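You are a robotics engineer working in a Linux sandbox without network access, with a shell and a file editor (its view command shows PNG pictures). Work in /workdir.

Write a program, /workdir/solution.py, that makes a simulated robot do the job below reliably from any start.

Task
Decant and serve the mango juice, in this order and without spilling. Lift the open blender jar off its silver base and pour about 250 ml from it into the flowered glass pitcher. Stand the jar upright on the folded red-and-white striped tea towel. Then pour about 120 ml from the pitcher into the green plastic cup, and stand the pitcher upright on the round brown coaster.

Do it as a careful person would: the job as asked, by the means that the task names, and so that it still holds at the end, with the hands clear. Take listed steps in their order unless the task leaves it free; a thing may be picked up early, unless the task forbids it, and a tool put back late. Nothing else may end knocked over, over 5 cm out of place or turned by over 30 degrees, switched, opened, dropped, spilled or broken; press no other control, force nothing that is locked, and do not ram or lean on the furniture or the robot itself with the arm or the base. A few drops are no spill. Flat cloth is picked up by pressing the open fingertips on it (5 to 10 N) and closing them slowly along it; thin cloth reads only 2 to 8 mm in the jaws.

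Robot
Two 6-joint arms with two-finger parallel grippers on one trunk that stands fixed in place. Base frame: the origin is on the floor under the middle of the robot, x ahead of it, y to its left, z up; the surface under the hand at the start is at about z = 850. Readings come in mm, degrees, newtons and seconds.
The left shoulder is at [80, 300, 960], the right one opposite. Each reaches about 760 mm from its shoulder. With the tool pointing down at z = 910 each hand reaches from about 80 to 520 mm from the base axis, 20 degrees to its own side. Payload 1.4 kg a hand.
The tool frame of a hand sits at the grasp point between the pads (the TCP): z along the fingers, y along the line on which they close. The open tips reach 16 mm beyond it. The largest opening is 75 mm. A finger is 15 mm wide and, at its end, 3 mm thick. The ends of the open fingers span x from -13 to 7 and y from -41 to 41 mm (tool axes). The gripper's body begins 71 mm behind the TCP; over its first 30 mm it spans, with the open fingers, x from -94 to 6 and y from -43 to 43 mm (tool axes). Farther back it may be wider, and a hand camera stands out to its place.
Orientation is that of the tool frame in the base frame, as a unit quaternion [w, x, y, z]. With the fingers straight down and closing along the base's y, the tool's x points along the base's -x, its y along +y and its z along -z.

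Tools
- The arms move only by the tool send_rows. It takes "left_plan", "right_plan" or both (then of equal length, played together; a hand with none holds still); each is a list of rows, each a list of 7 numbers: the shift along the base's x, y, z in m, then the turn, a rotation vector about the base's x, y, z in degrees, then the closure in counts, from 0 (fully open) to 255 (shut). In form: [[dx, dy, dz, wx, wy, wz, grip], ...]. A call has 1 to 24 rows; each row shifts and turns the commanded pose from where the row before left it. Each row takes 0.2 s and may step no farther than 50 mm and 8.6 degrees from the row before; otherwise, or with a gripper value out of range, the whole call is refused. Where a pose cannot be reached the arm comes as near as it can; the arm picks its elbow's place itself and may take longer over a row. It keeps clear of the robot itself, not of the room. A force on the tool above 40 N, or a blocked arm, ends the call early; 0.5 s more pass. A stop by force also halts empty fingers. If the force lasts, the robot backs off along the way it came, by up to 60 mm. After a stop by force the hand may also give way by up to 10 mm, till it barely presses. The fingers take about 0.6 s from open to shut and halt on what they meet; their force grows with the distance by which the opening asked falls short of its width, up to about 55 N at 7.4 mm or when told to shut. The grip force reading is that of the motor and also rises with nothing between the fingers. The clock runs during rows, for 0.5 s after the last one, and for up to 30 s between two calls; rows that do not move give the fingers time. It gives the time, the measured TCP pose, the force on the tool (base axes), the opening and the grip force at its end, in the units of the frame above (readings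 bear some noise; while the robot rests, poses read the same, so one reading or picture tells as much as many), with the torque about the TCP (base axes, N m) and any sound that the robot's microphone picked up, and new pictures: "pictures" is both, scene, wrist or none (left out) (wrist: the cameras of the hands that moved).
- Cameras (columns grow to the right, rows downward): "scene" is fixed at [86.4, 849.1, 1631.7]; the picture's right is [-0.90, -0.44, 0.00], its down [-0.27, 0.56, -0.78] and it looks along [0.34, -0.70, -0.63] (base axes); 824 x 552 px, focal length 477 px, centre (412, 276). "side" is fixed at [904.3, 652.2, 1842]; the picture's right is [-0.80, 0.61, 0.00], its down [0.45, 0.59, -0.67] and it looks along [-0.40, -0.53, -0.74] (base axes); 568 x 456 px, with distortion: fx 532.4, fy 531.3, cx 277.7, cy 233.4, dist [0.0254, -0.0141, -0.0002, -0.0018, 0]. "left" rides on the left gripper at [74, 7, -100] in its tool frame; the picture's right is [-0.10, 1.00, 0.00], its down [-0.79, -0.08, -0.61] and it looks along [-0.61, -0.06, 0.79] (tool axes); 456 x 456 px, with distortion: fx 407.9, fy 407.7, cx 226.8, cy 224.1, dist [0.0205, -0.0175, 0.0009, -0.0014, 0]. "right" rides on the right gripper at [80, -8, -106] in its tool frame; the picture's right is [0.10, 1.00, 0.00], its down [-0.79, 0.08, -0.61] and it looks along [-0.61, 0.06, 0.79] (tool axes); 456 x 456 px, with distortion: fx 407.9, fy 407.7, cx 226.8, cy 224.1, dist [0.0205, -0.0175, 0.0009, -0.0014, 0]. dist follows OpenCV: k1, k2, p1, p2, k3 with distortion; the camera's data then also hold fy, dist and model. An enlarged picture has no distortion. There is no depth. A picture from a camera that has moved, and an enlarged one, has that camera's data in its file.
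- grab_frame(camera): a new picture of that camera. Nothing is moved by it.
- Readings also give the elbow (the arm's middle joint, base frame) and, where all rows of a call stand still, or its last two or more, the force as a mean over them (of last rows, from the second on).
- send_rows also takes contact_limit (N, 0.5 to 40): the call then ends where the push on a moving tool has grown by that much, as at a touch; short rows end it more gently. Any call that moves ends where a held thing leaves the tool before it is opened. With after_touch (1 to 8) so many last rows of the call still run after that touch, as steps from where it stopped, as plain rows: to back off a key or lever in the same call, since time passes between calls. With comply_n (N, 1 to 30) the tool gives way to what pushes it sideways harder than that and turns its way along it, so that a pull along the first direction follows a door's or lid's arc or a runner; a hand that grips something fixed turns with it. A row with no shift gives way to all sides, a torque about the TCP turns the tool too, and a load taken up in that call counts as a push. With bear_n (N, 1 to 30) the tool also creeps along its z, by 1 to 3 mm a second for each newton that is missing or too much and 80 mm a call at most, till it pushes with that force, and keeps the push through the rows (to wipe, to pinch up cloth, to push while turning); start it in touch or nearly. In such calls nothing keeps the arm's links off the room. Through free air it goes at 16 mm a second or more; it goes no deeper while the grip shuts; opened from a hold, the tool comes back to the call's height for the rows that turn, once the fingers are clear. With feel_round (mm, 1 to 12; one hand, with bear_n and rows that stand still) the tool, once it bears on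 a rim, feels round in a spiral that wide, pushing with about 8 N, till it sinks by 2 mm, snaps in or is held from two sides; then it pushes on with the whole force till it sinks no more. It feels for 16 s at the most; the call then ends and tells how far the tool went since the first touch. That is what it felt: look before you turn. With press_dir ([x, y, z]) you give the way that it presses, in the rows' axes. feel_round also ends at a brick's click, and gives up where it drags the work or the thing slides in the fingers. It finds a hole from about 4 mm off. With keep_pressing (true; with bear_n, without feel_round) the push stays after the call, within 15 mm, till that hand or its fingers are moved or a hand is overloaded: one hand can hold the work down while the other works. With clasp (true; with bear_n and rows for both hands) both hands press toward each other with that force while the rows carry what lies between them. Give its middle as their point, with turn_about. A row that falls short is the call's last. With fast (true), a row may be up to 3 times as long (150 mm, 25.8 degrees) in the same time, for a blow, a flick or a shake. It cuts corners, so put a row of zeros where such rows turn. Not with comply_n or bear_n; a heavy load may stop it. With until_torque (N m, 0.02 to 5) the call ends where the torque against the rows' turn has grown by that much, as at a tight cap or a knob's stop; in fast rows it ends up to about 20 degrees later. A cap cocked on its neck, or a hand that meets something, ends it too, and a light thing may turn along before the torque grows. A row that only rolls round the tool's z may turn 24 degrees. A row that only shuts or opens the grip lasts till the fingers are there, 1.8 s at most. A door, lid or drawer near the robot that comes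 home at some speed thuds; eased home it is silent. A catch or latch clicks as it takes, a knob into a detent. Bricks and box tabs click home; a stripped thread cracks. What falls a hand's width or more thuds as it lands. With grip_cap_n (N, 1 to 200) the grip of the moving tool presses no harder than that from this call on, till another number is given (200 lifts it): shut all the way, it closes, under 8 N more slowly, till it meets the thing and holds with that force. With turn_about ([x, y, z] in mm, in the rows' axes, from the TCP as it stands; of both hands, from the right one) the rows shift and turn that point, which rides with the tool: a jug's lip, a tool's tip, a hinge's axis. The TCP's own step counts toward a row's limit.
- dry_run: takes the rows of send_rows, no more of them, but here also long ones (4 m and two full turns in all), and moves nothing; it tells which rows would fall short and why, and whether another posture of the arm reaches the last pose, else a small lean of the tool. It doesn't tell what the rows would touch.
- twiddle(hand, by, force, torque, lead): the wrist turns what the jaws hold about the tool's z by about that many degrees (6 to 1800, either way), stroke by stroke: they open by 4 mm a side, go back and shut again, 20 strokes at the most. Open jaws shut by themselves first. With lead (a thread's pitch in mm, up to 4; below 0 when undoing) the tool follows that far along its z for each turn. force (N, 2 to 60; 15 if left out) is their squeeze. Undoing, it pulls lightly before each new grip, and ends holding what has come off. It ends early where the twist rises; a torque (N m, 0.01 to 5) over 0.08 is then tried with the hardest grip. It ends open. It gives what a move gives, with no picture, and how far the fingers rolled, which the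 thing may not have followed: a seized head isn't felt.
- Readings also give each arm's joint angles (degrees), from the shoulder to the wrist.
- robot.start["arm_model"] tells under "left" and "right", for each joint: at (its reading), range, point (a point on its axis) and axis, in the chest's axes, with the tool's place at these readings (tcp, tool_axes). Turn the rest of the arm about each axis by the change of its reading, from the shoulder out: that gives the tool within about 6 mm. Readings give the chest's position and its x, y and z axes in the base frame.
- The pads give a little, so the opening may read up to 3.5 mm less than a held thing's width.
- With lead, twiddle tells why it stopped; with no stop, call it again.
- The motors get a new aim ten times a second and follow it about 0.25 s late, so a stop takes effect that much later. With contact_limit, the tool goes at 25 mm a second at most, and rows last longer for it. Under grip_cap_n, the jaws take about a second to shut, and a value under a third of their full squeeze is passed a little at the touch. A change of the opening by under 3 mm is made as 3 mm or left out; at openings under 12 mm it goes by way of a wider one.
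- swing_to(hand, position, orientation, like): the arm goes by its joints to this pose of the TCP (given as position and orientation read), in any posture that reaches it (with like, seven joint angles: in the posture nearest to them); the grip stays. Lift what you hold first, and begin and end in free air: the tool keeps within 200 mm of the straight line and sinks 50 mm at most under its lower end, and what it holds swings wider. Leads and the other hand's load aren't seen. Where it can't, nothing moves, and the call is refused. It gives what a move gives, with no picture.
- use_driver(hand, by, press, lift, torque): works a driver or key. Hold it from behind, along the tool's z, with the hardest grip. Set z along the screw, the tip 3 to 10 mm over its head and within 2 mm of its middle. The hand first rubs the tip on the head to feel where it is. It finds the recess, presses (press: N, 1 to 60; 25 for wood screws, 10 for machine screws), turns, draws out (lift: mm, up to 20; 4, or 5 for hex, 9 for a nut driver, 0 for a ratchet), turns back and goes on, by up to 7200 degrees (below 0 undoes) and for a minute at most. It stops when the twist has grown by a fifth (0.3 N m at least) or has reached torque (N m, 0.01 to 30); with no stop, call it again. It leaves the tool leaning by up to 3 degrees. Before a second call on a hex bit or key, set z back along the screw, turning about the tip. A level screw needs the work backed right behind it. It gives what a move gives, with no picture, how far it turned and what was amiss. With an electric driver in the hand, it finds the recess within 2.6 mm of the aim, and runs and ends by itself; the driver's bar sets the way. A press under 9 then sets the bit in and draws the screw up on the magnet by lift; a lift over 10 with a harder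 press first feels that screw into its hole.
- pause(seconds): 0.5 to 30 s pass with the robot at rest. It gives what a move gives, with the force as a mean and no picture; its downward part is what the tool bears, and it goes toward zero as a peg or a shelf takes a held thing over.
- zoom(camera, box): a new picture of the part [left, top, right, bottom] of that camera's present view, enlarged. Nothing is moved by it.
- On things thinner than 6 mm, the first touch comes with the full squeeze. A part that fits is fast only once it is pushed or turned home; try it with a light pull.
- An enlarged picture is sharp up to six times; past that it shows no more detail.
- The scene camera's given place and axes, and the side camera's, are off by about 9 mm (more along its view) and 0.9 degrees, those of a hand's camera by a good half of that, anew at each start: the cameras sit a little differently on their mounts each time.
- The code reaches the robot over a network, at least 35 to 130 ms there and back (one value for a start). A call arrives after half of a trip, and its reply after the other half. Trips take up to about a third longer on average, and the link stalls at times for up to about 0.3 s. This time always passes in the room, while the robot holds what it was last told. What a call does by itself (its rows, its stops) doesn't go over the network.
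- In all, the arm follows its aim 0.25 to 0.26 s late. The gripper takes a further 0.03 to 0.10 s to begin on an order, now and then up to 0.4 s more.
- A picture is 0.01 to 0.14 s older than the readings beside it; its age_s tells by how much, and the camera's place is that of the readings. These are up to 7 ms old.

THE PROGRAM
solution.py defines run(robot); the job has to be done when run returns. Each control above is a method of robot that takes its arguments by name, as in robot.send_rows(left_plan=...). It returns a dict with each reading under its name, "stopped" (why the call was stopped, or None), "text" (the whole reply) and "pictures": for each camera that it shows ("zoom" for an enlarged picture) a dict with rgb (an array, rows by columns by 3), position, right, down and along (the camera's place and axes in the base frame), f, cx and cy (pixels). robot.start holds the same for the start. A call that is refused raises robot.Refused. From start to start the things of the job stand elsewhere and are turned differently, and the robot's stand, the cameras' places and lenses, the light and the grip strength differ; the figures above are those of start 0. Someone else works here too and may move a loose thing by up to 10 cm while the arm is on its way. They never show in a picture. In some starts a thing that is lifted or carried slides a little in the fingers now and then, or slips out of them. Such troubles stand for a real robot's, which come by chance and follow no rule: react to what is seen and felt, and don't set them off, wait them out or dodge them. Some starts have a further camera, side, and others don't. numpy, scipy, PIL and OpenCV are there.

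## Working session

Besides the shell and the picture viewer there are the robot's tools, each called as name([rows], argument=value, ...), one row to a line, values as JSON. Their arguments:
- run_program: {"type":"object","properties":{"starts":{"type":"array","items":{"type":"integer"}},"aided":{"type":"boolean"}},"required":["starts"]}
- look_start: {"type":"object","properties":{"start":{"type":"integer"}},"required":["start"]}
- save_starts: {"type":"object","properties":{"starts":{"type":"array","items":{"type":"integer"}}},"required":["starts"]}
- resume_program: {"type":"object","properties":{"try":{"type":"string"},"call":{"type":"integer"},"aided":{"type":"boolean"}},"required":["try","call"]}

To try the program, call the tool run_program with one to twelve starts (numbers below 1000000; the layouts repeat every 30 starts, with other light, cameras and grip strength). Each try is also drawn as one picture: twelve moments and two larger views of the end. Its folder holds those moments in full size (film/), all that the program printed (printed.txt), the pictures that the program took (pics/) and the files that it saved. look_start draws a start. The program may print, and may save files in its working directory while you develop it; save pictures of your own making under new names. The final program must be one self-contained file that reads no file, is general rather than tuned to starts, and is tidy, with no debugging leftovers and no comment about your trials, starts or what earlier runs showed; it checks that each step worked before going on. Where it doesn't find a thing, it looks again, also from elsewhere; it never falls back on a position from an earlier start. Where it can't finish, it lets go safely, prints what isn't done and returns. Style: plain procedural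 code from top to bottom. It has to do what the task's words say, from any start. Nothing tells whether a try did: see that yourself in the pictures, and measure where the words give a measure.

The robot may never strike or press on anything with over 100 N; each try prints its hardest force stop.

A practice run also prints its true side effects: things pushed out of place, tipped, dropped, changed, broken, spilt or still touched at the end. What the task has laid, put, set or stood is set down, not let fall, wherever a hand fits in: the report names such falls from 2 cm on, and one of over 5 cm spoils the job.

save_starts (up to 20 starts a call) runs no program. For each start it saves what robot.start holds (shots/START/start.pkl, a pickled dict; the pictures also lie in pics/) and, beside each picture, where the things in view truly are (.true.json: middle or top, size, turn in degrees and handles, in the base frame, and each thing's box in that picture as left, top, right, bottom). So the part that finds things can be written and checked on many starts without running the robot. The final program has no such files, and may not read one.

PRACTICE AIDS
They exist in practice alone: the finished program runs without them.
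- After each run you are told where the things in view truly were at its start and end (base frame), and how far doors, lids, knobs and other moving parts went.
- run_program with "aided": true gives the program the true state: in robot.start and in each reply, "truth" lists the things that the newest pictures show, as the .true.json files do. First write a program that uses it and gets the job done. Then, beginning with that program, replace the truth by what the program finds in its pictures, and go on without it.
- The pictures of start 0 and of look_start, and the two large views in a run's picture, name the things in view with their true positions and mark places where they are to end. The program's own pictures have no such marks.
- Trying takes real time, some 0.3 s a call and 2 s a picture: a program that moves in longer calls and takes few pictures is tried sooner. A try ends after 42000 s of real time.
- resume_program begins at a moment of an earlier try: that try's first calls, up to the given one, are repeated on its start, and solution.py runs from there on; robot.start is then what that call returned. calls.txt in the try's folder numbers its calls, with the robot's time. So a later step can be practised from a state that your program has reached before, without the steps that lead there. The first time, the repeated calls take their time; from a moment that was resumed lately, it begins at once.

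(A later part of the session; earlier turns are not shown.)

```bash
cd /workdir; ls; ls src; wc -l src/*; head -c 5000 runs/029_start45/printed.txt; cat dev/x_blk.py
```

```text
__pycache__
dev
mk.sh
mk2.sh
mont.py
pics
pr.sh
runs
shots
solution.py
src
src_026
start0
tab.py
v
a_geo.py
b_shapes.py
c_know.py
d_move.py
e_plan.py
f_view.py
g_see.py
g_tell.py
h_task.py
  208 src/a_geo.py
  131 src/b_shapes.py
  131 src/c_know.py
  121 src/d_move.py
  303 src/e_plan.py
  122 src/f_view.py
  488 src/g_see.py
   52 src/g_tell.py
  580 src/h_task.py
 2136 total
rows+zeros dt 163.6 21 err [  0.1  -4.4  -2.7 -14.9   0.    4.9] q [ 13.6   1.  107.  -29.1 134.4  -1.4] F [6.7, -2.2, -7.4] None
zeros dt 1.2 3 err [  0.1  -4.4  -2.8 -14.9   0.    4.9] q [ 13.6   1.  107.1 -29.1 134.4  -1.4] F [6.3, -1.6, -7.4] None
zeros dt 1.2 3 err [  0.1  -4.4  -2.8 -14.8   0.    4.9] q [ 13.6   1.  107.1 -29.2 134.4  -1.4] F [5.8, -1.1, -7.6] None
zeros dt 1.2 3 err [  0.1  -4.4  -2.8 -14.8   0.    4.9] q [ 13.6   1.  107.1 -29.2 134.4  -1.4] F [6.5, -1.0, -7.2] None
fix dt 3.0 12 err [ -0.4  -4.2  -2.6 -13.4  -1.    6.4] q [  1.2 -12.1 110.3 -16.  124.5   6. ] F [4.8, -1.2, -6.7] None
fix dt 3.0 12 err [  0.2  -4.4  -2.4 -15.1  -0.5   4.9] q [  2.3 -12.9 113.2 -19.  123.3   1.9] F [7.1, 1.2, -5.1] None
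x- dt 1.6 5 err [  0.1  -3.9  -2.4 -13.3  -0.2   4.8] q [  2.8 -22.  118.5 -17.6 123.4   1.7] F [4.4, 0.8, -6.2] None
x+ dt 1.6 5 err [ -0.2  -2.8  -4.2 -14.8  -0.6   5.2] q [  2.7 -14.5 115.  -19.3 123.4   1.6] F [-5.0, 0.5, -13.5] None
y+ dt 1.6 5 err [ -0.2  -2.9  -4.3 -13.1  -0.7   6.1] q [ -6.3 -14.3 114.4 -17.9 115.7   5.8] F [-4.0, -0.8, -13.5] None
y- dt 1.6 5 err [  0.1  -2.9  -3.6 -15.    0.    4.8] q [  2.4 -14.4 114.4 -19.1 122.8   2. ] F [-1.6, 1.4, -8.5] None
z+ dt 1.6 5 err [  0.2  -2.7  -4.  -13.3   0.    4.9] q [  2.3 -12.4 103.9 -12.  122.8   1.9] F [-6.8, 0.8, -15.5] None
z- dt 1.6 5 err [ -0.   -4.4  -2.6 -15.3  -0.2   5. ] q [  2.5 -12.9 113.4 -18.8 123.    1.8] F [5.9, -0.4, -6.0] None
p+ dt 1.6 5 err [ -0.1  -3.3  -2.6 -15.4  -0.4   5.1] q [  2.5 -13.  116.9 -28.3 123.1   1.5] F [1.3, 0.7, -6.1] None
p- dt 2.1 5 err [ -0.1  -6.9  -6.8 -26.4  -0.5   9.8] q [  2.6 -10.4 117.6  -7.7 123.3  -3. ] F [-0.1, 0.2, -9.9] stopped in row 5 (left hand): the arm was blocked; the commanded pose is now the measured one
time_s: 186.5
left_position: [489.4, 374.2, 1125.7]
left_orientation: [0.618, -0.149, 0.74, 0.221]
left_force: [-0.1, 0.2, -9.9]
left_moment: [0.94, -0.06, -0.05]
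left_gripper_width: 12.5
left_grip_force: 56.0
left_joint angles: [2.6, -10.4, 0.0, 117.6, -7.7, 123.3, -3.0]
left_elbow: [32.1, 301.1, 1219.8]
right_position: [295.6, -431.5, 1240.7]
right_orientation: [0.48, 0.113, 0.868, -0.063]
right_force: [-0.9, 0.4, 0.6]
right_moment: [0.03, -0.03, 0.03]
right_gripper_width: 74.9
right_grip_force: 0.0
right_joint angles: [-39.6, -17.6, 0.0, 70.0, 72.3, 69.2, -13.9]
right_elbow: [13.8, -262.0, 1212.1]
left joints allow a turn about the tool's z of: [110.0, -110.0]
chest position: [0.1, 0.2, 960.1]
chest axes: [[1.0, 0.0001, -0.0003], [-0.0001, 1.0, -0.0001], [0.0003, 0.0001, 1.0]]
stops so far: 1
stopped in row 5 (left hand): the arm was blocked; the commanded pose is now the measured one
fix dt 3.0 12 err [ -0.5  -2.9  -4.2 -13.2   0.1   5.1] q [  1.6  -4.9 108.5 -21.  121.    1.9] F [-7.0, 0.1, -13.4] None
yaw dt 1.8 6 err [ -0.5  -4.3  -3.  -11.8  -0.3   5.3] q [ -5.   -6.4 108.7 -17.6 104.7  10.5] F [6.6, -0.6, -5.6] None
x- dt 1.6 5 err [ -0.5  -4.2  -2.7 -11.6  -0.4   5.4] q [ -5.8 -15.  114.6 -15.3 104.   10.7] F [9.9, 0.3, -5.0] None
x+ dt 1.6 5 err [  0.   -2.8  -4.4 -13.2   0.2   5.1] q [ -5.5  -7.9 110.1 -16.2 104.2  10.7] F [-6.2, -0.7, -13.1] None
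y+ dt 1.6 5 err [ -0.4  -2.7  -4.2 -12.6  -0.7   5.4] q [-12.8  -6.6 108.7 -16.3  98.   13.6] F [-5.2, -1.3, -13.0] None
y- dt 1.6 5 err [ -0.3  -3.9  -3.1 -13.2   0.2   4.5] q [ -5.2  -6.8 108.8 -16.2 104.2  11.3] F [3.9, 0.5, -7.3] None
z+ dt 1.6 5 err [ -0.2  -2.6  -4.2 -11.6   0.1   4.5] q [ -5.3  -6.1  99.   -8.8 104.3  11.3] F [-4.7, -0.6, -14.7] None
z- dt 1.7 5 err [ -0.3  -4.3  -2.9 -13.9   0.1   4.5] q [ -5.2  -6.4 108.6 -15.5 104.3  11.3] F [5.3, -0.1, -6.1] None
p+ dt 1.5 5 err [ -0.1  -3.4  -2.5 -14.    0.4   5. ] q [ -5.3  -6.4 112.1 -24.9 104.3  11.2] F [3.1, 0.5, -6.6] None
p- dt 1.6 5 err [ -0.2  -4.3  -4.1 -12.1  -0.2   4.8] q [ -5.3  -6.4 109.8 -17.3 104.6  11. ] F [-4.8, -1.1, -16.2] None
yaw dt 1.9 6 err [ -0.5  -4.1  -3.8 -12.1  -0.9   5.5] q [-12.   -6.7 109.5 -16.3  87.9  18. ] F [-5.0, -1.6, -15.3] None
x- dt 1.6 5 err [ -0.6  -4.   -2.1 -11.3  -0.5   5.4] q [-13.9 -15.1 113.8 -14.9  85.7  18.9] F [6.7, 1.1, -5.7] None
x+ dt 1.6 5 err [  0.1  -2.6  -3.8 -12.6   0.1   4.7] q [-12.6  -8.2 109.5 -15.8  86.9  18.8] F [-4.4, -0.8, -12.0] None
y+ dt 1.6 5 err [ -0.6  -2.4  -4.  -12.2  -1.    5.8] q [-19.4  -6.  107.7 -17.   81.1  20.7] F [-4.2, -2.0, -12.5] None
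y- dt 1.7 5 err [ -0.   -4.2  -2.4 -11.6   0.2   4.8] q [-12.5  -6.6 108.1 -16.8  86.8  18.7] F [6.7, 0.9, -6.1] None
z+ dt 1.6 5 err [ -0.2  -2.5  -3.8 -10.7  -0.    4.9] q [-12.3  -6.3  98.5  -8.7  87.   18.6] F [-4.6, 0.0, -16.5] None
z- dt 1.5 5 err [ -0.2  -4.2  -2.4 -13.   -0.    4.9] q [-12.3  -6.6 108.1 -15.4  87.   18.6] F [5.9, 1.3, -5.3] None
p+ dt 1.6 5 err [ -0.1  -3.3  -2.3 -12.9   0.3   5.5] q [-12.3  -6.7 112.  -25.2  87.3  18.9] F [3.6, 0.8, -5.0] None
p- dt 1.6 5 err [ -0.2  -4.2  -4.2 -10.6  -0.2   4.8] q [-12.3  -6.6 109.9 -17.8  87.2  18.7] F [1.1, 0.2, -13.7] None
yaw dt 1.8 6 err [ -0.4  -2.4  -3.6 -10.1   0ROWS=[[-0.013466114653912769, 0.0029711307951909307, 0.025775080999799912, -0.5040490973319629, -1.5762410103794393, 0.0590482859866619, 255], [-0.003278916913226567, -0.0003807872849294256, -0.00493654007967325, -0.113954449267907, 0.05736721126227263, 0.08846385160126845, 255], [-0.006017394178639961, 0.0005990934325502906, 0.0014719612112401137, 0.006998701121916833, 0.10174023451937379, 0.007851312876516742, 255], [-0.007427505730962253, 0.0007274498027452126, 0.0012323712569839245, 0.009533453765710097, 0.1299426928890102, 0.010183956468085927, 255], [-0.009636899658415018, 0.0009557096167708323, 0.0015312092648516683, 0.013816542600231914, 0.17334586720827744, 0.01381720242486233, 255], [-0.012266765621642094, 0.0011725750367334341, 0.0019889282322487815, -0.05294088391021689, 0.17438529384919843, -0.01935872286332301, 255], [-0.014636713862537136, 0.0019136541441103817, 0.002184403074860256, -0.06541836290461604, 0.1711411230276401, -0.0555069912629331, 255], [-0.012453957484554167, 0.006782032378232771, 0.0008274478992491368, 0.6284856950004216, -0.02751388919396073, -0.3888363666990784, 255], [-0.014796462220915373, 0.00647786331343832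, 0.00014645054789707502, 0.32763039636598373, 0.07511025816287646, -0.1311701342105645, 255], [-0.015646245555297582, 0.0068150761427181695, 0.00021842864243467374, 0.35107672546141244, 0.07374758944609001, -0.13763940391162308, 255], [-0.01580357776279152, 0.006860293435829306, 0.00036946083972043197, 0.36111443814347405, 0.06688793373466569, -0.13799625779684221, 255], [-0.015235553464832947, 0.006586561195500338, 0.000490605253254671, 0.35510634126308227, 0.05654536725303051, -0.13193922410208653, 255], [-0.013947944118772738, 0.0059847513435238395, 0.0004898219959343351, 0.3311820555988967, 0.04539676374120613, -0.11989524049069869, 255], [-0.01068409953824471, 0.004812360875845798, -0.002939425603516156, 0.5339144810016134, 1.0565012621888974, -0.10436007717015189, 255], [-0.01174529331708527, 0.005149361329932504, 0.0008569243246690804, -0.2647275625302979, -0.6448814503582541, 0.7904351656236438, 255], [-0.008983430421027493, 0.0012693392095425792, -0.004383977530654647, -0.2945038649564163, 0.3210555226546711, 0.5354002526753621, 255]]
def raw(tag,rows,**kw):
    arm=S['left']; C=arm['command']
    for r in rows: C=nudge(C,np.r_[np.array(r[:3])*1000,r[3:6]])
    t0=D['t']; r=S['robot'].send_rows(left_plan=rows,**kw); take_readings(r); arm['command']=C
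    q=np.delete(r['left_joint angles'],2)
    print(tag,'dt %.1f'%(D['t']-t0),len(rows),'err',joints_for('left',C)-q,'q',q,'F',r['left_force'],r['stopped'])
    if r['stopped']:
        print(r['text']); wait(1); relax('left'); rows_for('left',[arm['aim']],[arm['load']])
    else: relax('left')
    return r['stopped']
Z=[0,0,0,0,0,0,255]
def experiment():
    s=raw('rows+zeros',ROWS+[Z]*5)
    for k in range(3): raw('zeros',[Z]*3)
    def fix():
        T=located('jar'); goal=upright([540,280,1100],yaw_of(T))@holding('left')[1]
        d=between(located('left'),goal); n=12
        raw('fix',[[*(d[:3]/n/1000),*(d[3:]/n),255]]*n)
    fix(); fix()
    for yaw in (0,-12,-12,-12):
        if yaw: raw('yaw',[[0,0,0,0,0,yaw/6,255]]*6)
        for name,step in (('x-',[-.008,0,0]),('x+',[.008,0,0]),('y+',[0,.008,0]),('y-',[0,-.008,0]),('z+',[0,0,.008]),('z-',[0,0,-.008]),('p+',[0,0,0,0,-1,0]),('p-',[0,0,0,0,1,0])):
            if raw(name,[(step+[0,0,0])[:6]+[255]]*5): fix()
```

```bash
cd /workdir; cat src/a_geo.py src/b_shapes.py src/c_know.py
```

```text
"""Decant juice from the blender jar into the pitcher, then serve a cup of it.

Lengths are in mm, angles in degrees, forces in N and volumes in ml.  Poses are 4 x 4
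matrices; most functions take whole arrays of them.  A thing's frame has its origin under
the middle of its foot, z along its axis and x toward its handle.
"""
import cv2
import numpy as np
from scipy.spatial import cKDTree
from scipy.spatial.transform import Rotation

JAR_POUR = 250.0
CUP_POUR = 120.0
COUNTER = 850.0
HANDS = {"left": 1.0, "right": -1.0}
OTHER = {"left": "right", "right": "left"}
UP = np.array([0.0, 0.0, 1.0])

S = {}      # what the program knows and has commanded; filled by run()


class GiveUp(Exception):
    """A step cannot be done safely."""


class Stopped(GiveUp):
    """An arm has met something."""


class Slipped(GiveUp):
    """A vessel has left the jaws."""


# ---------------------------------------------------------------- poses

def shift(x=0.0, y=0.0, z=0.0):
    xyz = np.stack(np.broadcast_arrays(x, y, z), -1)
    T = np.tile(np.eye(4), xyz.shape[:-1] + (1, 1))
    T[..., :3, 3] = xyz
    return T


def turn(axis, angle):
    a = np.radians(angle)
    i, j = ("xyz".index(axis) + 1) % 3, ("xyz".index(axis) + 2) % 3
    T = np.tile(np.eye(4), np.shape(a) + (1, 1))
    T[..., i, i] = T[..., j, j] = np.cos(a)
    T[..., j, i], T[..., i, j] = np.sin(a), -np.sin(a)
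    return T


def inv(T):
    return np.linalg.inv(T)


def place(T):
    return T[..., :3, 3]


def carry(T, points):
    """Points (n, 3) of the frame T, in the outer frame."""
    return np.asarray(points, float) @ np.swapaxes(T[..., :3, :3], -1, -2) + T[..., None, :3, 3]


def nudge(T, d):
    """T shifted by d[:3] and turned about its own origin by the rotation vector d[3:]."""
    d = np.asarray(d, float)
    R = Rotation.from_rotvec(np.radians(d[..., 3:]).reshape(-1, 3)).as_matrix()
    out = shift(*np.moveaxis(place(T) + d[..., :3], -1, 0))
    out[..., :3, :3] = R.reshape(d.shape[:-1] + (3, 3)) @ T[..., :3, :3]
    return out


def between(A, B):
    """The d for which nudge(A, d) is B."""
    R = B[..., :3, :3] @ np.swapaxes(A[..., :3, :3], -1, -2)
    w = Rotation.from_matrix(R.reshape(-1, 3, 3)).as_rotvec().reshape(R.shape[:-1])
    return np.concatenate([place(B) - place(A), np.degrees(w)], -1)


def blend(A, B, n=12):
    return nudge(A, np.linspace(0, 1, n)[:, None] * between(A, B))


def size(v):
    return np.linalg.norm(v, axis=-1)


def unit(v):
    return v / np.maximum(size(v), 1e-9)[..., None]


def yaw_of(T):
    return np.degrees(np.arctan2(T[..., 1, 0], T[..., 0, 0]))


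def tilt_of(T):
    return np.degrees(np.arccos(np.clip(T[..., 2, 2], -1, 1)))


def upright(point, yaw):
    return shift(*np.moveaxis(np.asarray(point, float), -1, 0)) @ turn("z", yaw)


def ring(r, z, n=12):
    a = np.arange(n) * 2 * np.pi / n
    return np.stack([r * np.cos(a), r * np.sin(a), np.full(n, float(z))], -1)


def together(*balls):
    """Several sets of balls (centres, radii) as one."""
    return tuple(np.concatenate(part) for part in zip(*balls))


def grid(*values):
    return [v.ravel() for v in np.meshgrid(*values, indexing="ij")]


def pointing(yaw, pitch):
    """The tool with its fingers toward yaw and pitch below level, its camera underneath."""
    return turn("z", yaw) @ turn("y", 90.0 + np.asarray(pitch))


# ---------------------------------------------------------------- the arms

ARM_ROOT = np.array([60.0, 300.0, 960.0])
SHOULDER, UPPER_ARM, FOREARM, WRIST = 20.0, 264.0, 252.3, 74.0
WRIST_IN_TOOL = np.array([-43.7, 0.0, -166.4])
ELBOW_STRAIGHT = 13.76
JOINT_LOW = np.array([-148, -88, -90, -88, 2, -118.0])
JOINT_HIGH = np.array([173, 118, 175, 88, 178, 118.0])
STIFFNESS = np.radians([80, 80, 80, 10, 10, 10.0]) * 1000      # N mm per degree
FRICTION = np.array([0.12, 0.4, 0.5, 0.42, 0.3, 0.3])          # degrees of lag
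FRICTION_PER_SAG = np.array([0, 0.09, 0.07, 0.025, 0.025, 0.015])
NO_LOAD = np.zeros(4)       # a load is (weight * its place in the tool frame, weight)

# Balls (x, y, z, radius) round the hand in the tool frame: fingers, body, wrist and camera.
HAND_BALLS = np.array([
    [-5, 0, -4, 30], [-18, 30, -52, 36], [-18, -30, -52, 36], [-22, 0, -86, 46],
    [-66, 0, -86, 46], [-44, 0, -128, 38], [-44, 0, -166, 44], [12, 0, -130, 14],
    [45, 0, -120, 14], [78, 0, -110, 22.0]])


def joints_for(hand, T):
    """Joint angles for a tool pose; beyond reach, the elbow's angle falls under straight."""
    s = HANDS[hand]
    x, y, z = T[..., :3, 0], T[..., :3, 1], T[..., :3, 2]
    d = carry(T, WRIST_IN_TOOL[None])[..., 0, :] - ARM_ROOT * [1, s, 1]
    swing = np.arctan2(d[..., 1], d[..., 0])
    out = np.stack([np.cos(swing), np.sin(swing), 0 * swing], -1)
    pitch = np.arctan2((z * out).sum(-1), z[..., 2])
    pitch = np.where(pitch < -1.0, pitch + 2 * np.pi, pitch)
    r = np.hypot(d[..., 0], d[..., 1]) - SHOULDER - WRIST * np.sin(pitch)
    h = d[..., 2] - WRIST * np.cos(pitch)
    c = (r * r + h * h - UPPER_ARM ** 2 - FOREARM ** 2) / (2 * UPPER_ARM * FOREARM)
    elbow = np.arccos(np.clip(c, -1, 1)) - np.maximum(c - 1, 0)
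    q2 = np.arctan2(r, h) - np.arctan2(FOREARM * np.sin(elbow), UPPER_ARM + FOREARM * np.cos(elbow))
    q3 = elbow + np.radians(ELBOW_STRAIGHT)
    q5 = np.pi / 2 + s * np.arcsin(np.clip((z * np.cross(UP, out)).sum(-1), -1, 1))
    under = out * np.cos(pitch)[..., None] - UP * np.sin(pitch)[..., None]
    q6 = s * np.arctan2((under * y).sum(-1), (under * x).sum(-1))
    return np.degrees(np.stack([-s * swing, q2, q3, pitch - q2 - q3, q5, q6], -1))


def arm_frames(hand, q):
    """The frames of the six joints and of the tool."""
    s = HANDS[hand]
    root = shift(*(ARM_ROOT * [1, s, 1])) @ turn("z", -s * q[..., 0])
    shoulder = root @ shift(SHOULDER) @ turn("y", q[..., 1])
    elbow = shoulder @ shift(z=UPPER_ARM) @ turn("y", q[..., 2] - ELBOW_STRAIGHT)
    pitch = elbow @ shift(z=FOREARM) @ turn("y", q[..., 3] + ELBOW_STRAIGHT)
    yaw = pitch @ shift(z=WRIST) @ turn("x", -s * (q[..., 4] - 90))
    roll = yaw @ turn("z", -s * q[..., 5])
    return root, shoulder, elbow, pitch, yaw, roll, roll @ shift(*-WRIST_IN_TOOL)


def tool_at(hand, q):
    return arm_frames(hand, q)[-1]


def sag(hand, q, load):
    """How far each joint must be commanded beyond its aim to bear a load."""
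    s = HANDS[hand]
    *frames, tool = arm_frames(hand, q)
    moment = (tool[..., :3, :] @ load[..., None])[..., 0]
    torques = [sign * (F[..., :3, axis] * np.cross(moment - load[..., 3:] * place(F), UP)).sum(-1)
               for F, axis, sign in zip(frames, (2, 1, 1, 1, 0, 2), (-s, 1, 1, 1, -s, -s))]
    return np.stack(torques, -1) / STIFFNESS


def joint_room(hand, q, load=NO_LOAD):
    """Degrees left to the joint limits with this load, or the reach left in steps of 1.5 mm."""
    q = q - S["pose"][hand]
    both = np.stack([q, q + sag(hand, q, load)]) if load[3] else q[None]
    bend = q[..., 2] - ELBOW_STRAIGHT
    reach = np.where(bend > 0, bend ** 2 / 51, bend / 0.44)
    return np.minimum(np.minimum(both - JOINT_LOW, JOINT_HIGH - both).min((0, -1)), reach / 1.5)


def arm_balls(hand, q):
    """Centres and radii of balls that cover the hand and the arm."""
    _, shoulder, elbow, pitch, _, _, tool = arm_frames(hand, q)
    along = np.array([0.25, 0.5, 0.75, 1.0])[:, None] * UP
    centres = [carry(tool, HAND_BALLS[:, :3]), carry(pitch, [[0, 0, 37], [-58, 0, 68]]),
               carry(elbow, along * FOREARM), carry(shoulder, along * UPPER_ARM)]
    return np.concatenate(centres, -2), np.r_[HAND_BALLS[:, 3], 42, 42, 46, 36, 34, 42, 42, 42, 42, 50]


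# ---------------------------------------------------------------- the things

# Upright cones (x, bottom z, top z, bottom radius, top radius) that cover each thing.
BULK = {
    "jar": [(0, 0, 232, 53, 64), (82, 55, 232, 16, 16), (104, 55, 232, 15, 15)],
    "pitcher": [(0, 0, 165, 70, 42), (0, 165, 216, 42, 49), (-48, 195, 216, 8, 12),
                (66, 180, 207, 14, 14), (91, 100, 200, 11, 11)],
    "cup": [(0, 0, 100, 29, 38)],
    "glass": [(0, 0, 125, 35, 35)],
    "blender": [(0, 0, 112, 110, 110), (0, 112, 165, 98, 62)],
    "towel": [(0, 0, 17, 100, 100)],
    "coaster": [(0, 0, 6, 50, 50)],
}
HEIGHT = {name: max(cone[2] for cone in cones) for name, cones in BULK.items()}
# Balls (z, radius) that stand for a thing where it hides another.
SCREEN = {
    "jar": [(35, 54), (85, 56), (135, 56), (185, 58)],
    "pitcher": [(35, 66), (95, 55), (160, 42)],
    "cup": [(28, 30), (50, 31), (72, 33)],
    "blender": [(50, 85), (90, 85), (115, 75)],
}
FLAT = ("towel", "coaster")
JAR_SEAT = 150.0        # the jar's foot above the foot of the blender

# The inside of each vessel as (radius, z), the tip of its spout, and its weight and centre.
INSIDE = {
    "jar": [(50, 33), (52, 74), (56, 167), (59.5, 232)],
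    "pitcher": [(56, 5), (62, 10), (64, 18), (64.5, 28), (63, 40), (53, 92), (43.5, 137), (39.3, 167),
                (40, 187), (45, 205), (48, 214)],
    "cup": [(26, 3), (35, 100)],
}
LIP = {"jar": np.array([-66.0, 0, 232]), "pitcher": np.array([-59.0, 0, 216])}
EMPTY = {"jar": (6.7, [12, 0, 78]), "pitcher": (8.2, [8, 0, 95])}
JUICE_WEIGHT = 0.0103
FOOT = 55.0         # the radius on which either vessel stands
DEPTH = {"jar": 8.0, "pitcher": 18.0}       # how far behind the TCP the jaws pinch the handle

# Where the lip is held while tilting: (tilt, distance back from the mouth, height over it).
POUR_PATH = {
    "jar": np.array([(0, 110, 170), (30, 70, 145), (50, 30, 98), (60, 10, 70), (70, 4, 48),
                     (80, 4, 33), (95, 4, 26)]),
    "pitcher": np.array([(0, 60, 260), (30, 50, 235), (50, 30, 180), (70, 8, 92), (80, 4, 48),
                         (88, 4, 32), (105, 4, 30)]),
}


def skin(name):
    """Points on the outside of a thing."""
    rings = [ring(r0 + (r1 - r0) * t, z0 + (z1 - z0) * t, 10 if r0 > 20 else 2) + [x, 0, 0]
             for x, z0, z1, r0, r1 in BULK[name] for t in np.linspace(0, 1, 2 + (z1 - z0) // 80)]
    return np.concatenate(rings)


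def inner_radius(name, z):
    r, zs = np.array(INSIDE[name], float).T
    return np.interp(z, zs, r, left=0)


def volume_under(name, level):
    z = np.linspace(INSIDE[name][0][1], max(level, INSIDE[name][0][1]), 60)
    return np.pi * np.mean(inner_radius(name, z) ** 2) * (z[-1] - z[0]) / 1000


def level_of(name, volume):
    z = np.linspace(INSIDE[name][0][1], HEIGHT[name], 60)
    return np.interp(volume, [volume_under(name, level) for level in z], z)


def cells(name, tilt):
    """Millilitre by millilitre, the inside of a tilted vessel from its lowest place up."""
    x, z = grid(np.arange(-69, 70, 2.0), np.arange(1, HEIGHT[name], 2.0))
    ml = 2 * np.sqrt(np.maximum(inner_radius(name, z) ** 2 - x * x, 0)) * 4 / 1000
    height = x * np.sin(np.radians(tilt)) + z * np.cos(np.radians(tilt))
    order = np.argsort(np.where(ml > 0, height, np.inf))[:np.count_nonzero(ml)]
    return np.stack([x, 0 * x, z], -1)[order], height[order], ml[order]


def kept_at(name, tilt):
    """What a vessel can still hold at this tilt."""
    points, height, ml = cells(name, tilt)
    r, z = np.array([circle for circle in INSIDE[name] if circle[1] > 150]).T
    brinks = z * np.cos(np.radians(tilt)) - r * np.sin(np.radians(tilt))
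    return ml[(height < brinks.max()) & (points[:, 2] < z[brinks.argmax()])].sum()


def tilt_keeping(name, volume):
    tilts = np.arange(101, 50, -2.0)
    return np.interp(max(volume, 2), [kept_at(name, tilt) for tilt in tilts], tilts)


def load_of(name, grasp, tilt=0.0):
    """The load on a tool that holds the vessel at the pose grasp of the vessel's frame."""
    weight, centre = EMPTY[name]
    points, _, ml = cells(name, tilt)
    juice = JUICE_WEIGHT * ml * (np.cumsum(ml) <= S["juice"][name])
    return inv(grasp) @ np.r_[weight * np.array(centre) + juice @ points, weight + juice.sum()]


def handle_grasps(name):
    """Tool poses across the handle, from either side: the jaws close toward the vessel."""
    if name == "jar":
        side, pitch, z = grid([-90, 90], [-20, -15, -11, -8, -4, 0, 5], [108, 134])
        return shift(101 + 0.04 * z, 0, z) @ turn("y", 2.3) @ pointing(side, pitch) @ shift(z=DEPTH[name])
    side, pitch = grid([-90, 90], [0, 5, 10, 15, 20])
    z = np.interp(pitch, [0, 10, 20], [126, 120, 108])      # the finger stays under the handle's arch
    return shift(85 + 0.06 * z, 0, z) @ turn("y", 3) @ pointing(side, pitch) @ shift(z=DEPTH[name])


def rim_grasps():
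    """Tool poses that pinch the pitcher's rim lengthwise, away from its spout and handle."""
    spot, side, pitch = grid([-130, -110, -90, -70, -50, 50, 70, 90, 110, 130], [-1, 1], [20, 30, 40])
    lean = turn("z", spot) @ shift(40, 8 * side, 204) @ turn("y", 10)
    return lean @ pointing(90 * side, pitch)


def pouring(name, mouth, yaw, tilt):
    """The pose of a vessel at this tilt on its way to pour into the given mouth."""
    tilts, back, height = POUR_PATH[name].T
    lip = shift(np.interp(tilt, tilts, back), 0, np.interp(tilt, tilts, height))
    return upright(mouth, yaw) @ lip @ turn("y", -np.asarray(tilt)) @ shift(*-LIP[name])


def top_of(name):
    return place(located(name)) + HEIGHT[name] * UP


def foot_height(name):
    """The height of a vessel's lowest point."""
    return carry(located(name), ring(FOOT, 0))[:, 2].min()




# ---------------------------------------------------------------- what is known, and how well
#
# One Kalman filter holds the poses of the things and of the cameras, and the offsets of the
# joints from their readings.  A hand's camera and a held vessel hang on that hand.

OFFSET_SPREAD = np.array([0.8, 1.5, 1.7, 2.5, 1.5, 2.4])


def spread(mm, degrees):
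    """The covariance of a pose with these standard deviations."""
    return np.diag(np.r_[np.broadcast_to(mm, 3), np.broadcast_to(degrees, 3)] ** 2.0)


def standing_spread(mm, yaw):
    return spread([mm, mm, 0.5], [0.15, 0.15, yaw])


def grip_spread(name, mm, degrees):
    """The covariance of a held vessel that shifts and turns about the grasp point."""
    T = S["pose"][name]
    A = between(T, nudge(np.eye(4), 0.01 * np.eye(6)) @ T).T / 0.01
    return A @ spread(mm, degrees) @ A.T


def block(name):
    k = 6 * S["order"].index(name)
    return slice(k, k + 6)


def believe(name, value, cov, parent=None):
    """Start a pose, or an arm's offsets, afresh."""
    if name not in S["order"]:
        S["order"].append(name)
        S["cov"] = np.pad(S["cov"], (0, 6))
    S["pose"][name], S["parent"][name] = value, parent
    S["cov"][block(name)] = S["cov"][:, block(name)] = 0
    doubt(name, cov)


def doubt(name, cov):
    S["cov"][block(name), block(name)] += cov


def posture(hand):
    """The true angles of an arm's joints."""
    return S["read"][hand] + S["pose"][hand]


def located(name, dx=None):
    """The pose of a tool, camera or thing, optionally for a change dx of the filter's state."""
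    if name is None:
        return np.eye(4)
    d = np.zeros(6) if dx is None else dx[..., block(name)]
    if name in HANDS:
        return tool_at(name, posture(name) + d)
    return located(S["parent"][name], dx) @ nudge(S["pose"][name], d)


def seen_from(frame, name):
    """A pose in another frame, and its derivative by the filter's state."""
    dx = np.eye(len(S["cov"])) * 0.01
    T = inv(located(frame)) @ located(name)
    return T, between(T, inv(located(frame, dx)) @ located(name, dx)).T / 0.01


def hang(name, parent):
    """Let a thing move with a hand from now on, or with none."""
    T, H = seen_from(parent, name)
    F = np.eye(len(S["cov"]))
    F[block(name)] = H
    S["cov"], S["pose"][name], S["parent"][name] = F @ S["cov"] @ F.T, T, parent


def correct(H, residual, noise):
    """Take in the measurement H dx = residual, which has the covariance noise."""
    P = S["cov"]
    gain = np.linalg.solve(H @ P @ H.T + noise, H @ P).T
    P = P - gain @ H @ P
    S["cov"], dx = (P + P.T) / 2, gain @ residual
    for name in S["order"]:
        if name in HANDS:
            S["pose"][name] = S["pose"][name] + dx[block(name)]
            S[name]["aim"] = S[name]["aim"] + dx[block(name)]
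        else:
            S["pose"][name] = nudge(S["pose"][name], dx[block(name)])


def camera_pose(picture):
    T = shift(*picture["position"])
    axes = np.array([picture["right"], picture["down"], picture["along"]], float).T
    T[:3, :3] = Rotation.from_matrix(axes).as_matrix()
    return T


def reading(reply, hand):
    w, x, y, z = reply[hand + "_orientation"]
    T = shift(*reply[hand + "_position"])
    T[:3, :3] = Rotation.from_quat([x, y, z, w]).as_matrix()
    return T


def take_readings(reply):
    """Follow the arms' readings; play in the joints and in the grip adds doubt as they move."""
    read = {hand: np.delete(reply[hand + "_joint angles"], 2) for hand in HANDS}
    for hand in HANDS:
        moved = np.minimum(np.abs(read[hand] - S["read"][hand]).max() / 15, 1)
        doubt(hand, np.diag((0.12 * OFFSET_SPREAD) ** 2) * moved)
        if S[hand]["holds"]:
            doubt(S[hand]["holds"], grip_spread(S[hand]["holds"], 0.8, 0.6) * moved)
        S[hand].update(width=reply[hand + "_gripper_width"], squeeze=reply[hand + "_grip_force"])
    S["read"] = read


def begin(robot):
    start = robot.start
    S.clear()
    S.update(robot=robot, random=np.random.default_rng(1), pose={}, parent={}, order=[], cov=np.zeros((0, 0)),
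             found=[], lens={}, done=0, clutter=UNSURVEYED, juice={"jar": 325.0, "pitcher": 0.0, "cup": 0.0},
             read={hand: np.delete(start[hand + "_joint angles"], 2) for hand in HANDS})
    for hand in HANDS:
        S[hand] = dict(aim=S["read"][hand], command=reading(start, hand), trim=np.zeros(6), lag=np.zeros(6),
                       load=NO_LOAD, holds=None, gripped=0.0, opening=75.0, width=75.0, options={})
        believe(hand, np.zeros(6), np.diag(OFFSET_SPREAD ** 2))
    for camera, picture in start["pictures"].items():
        S["lens"][camera] = dict(picture, size=np.array(picture["rgb"].shape[1::-1]), white=white_of(picture["rgb"]))
        if camera in HANDS:
            believe(camera + " camera", inv(reading(start, camera)) @ camera_pose(picture), spread(4.5, 0.35), camera)
        else:
            believe(camera + " camera", camera_pose(picture), spread(8.0, 0.7))
```

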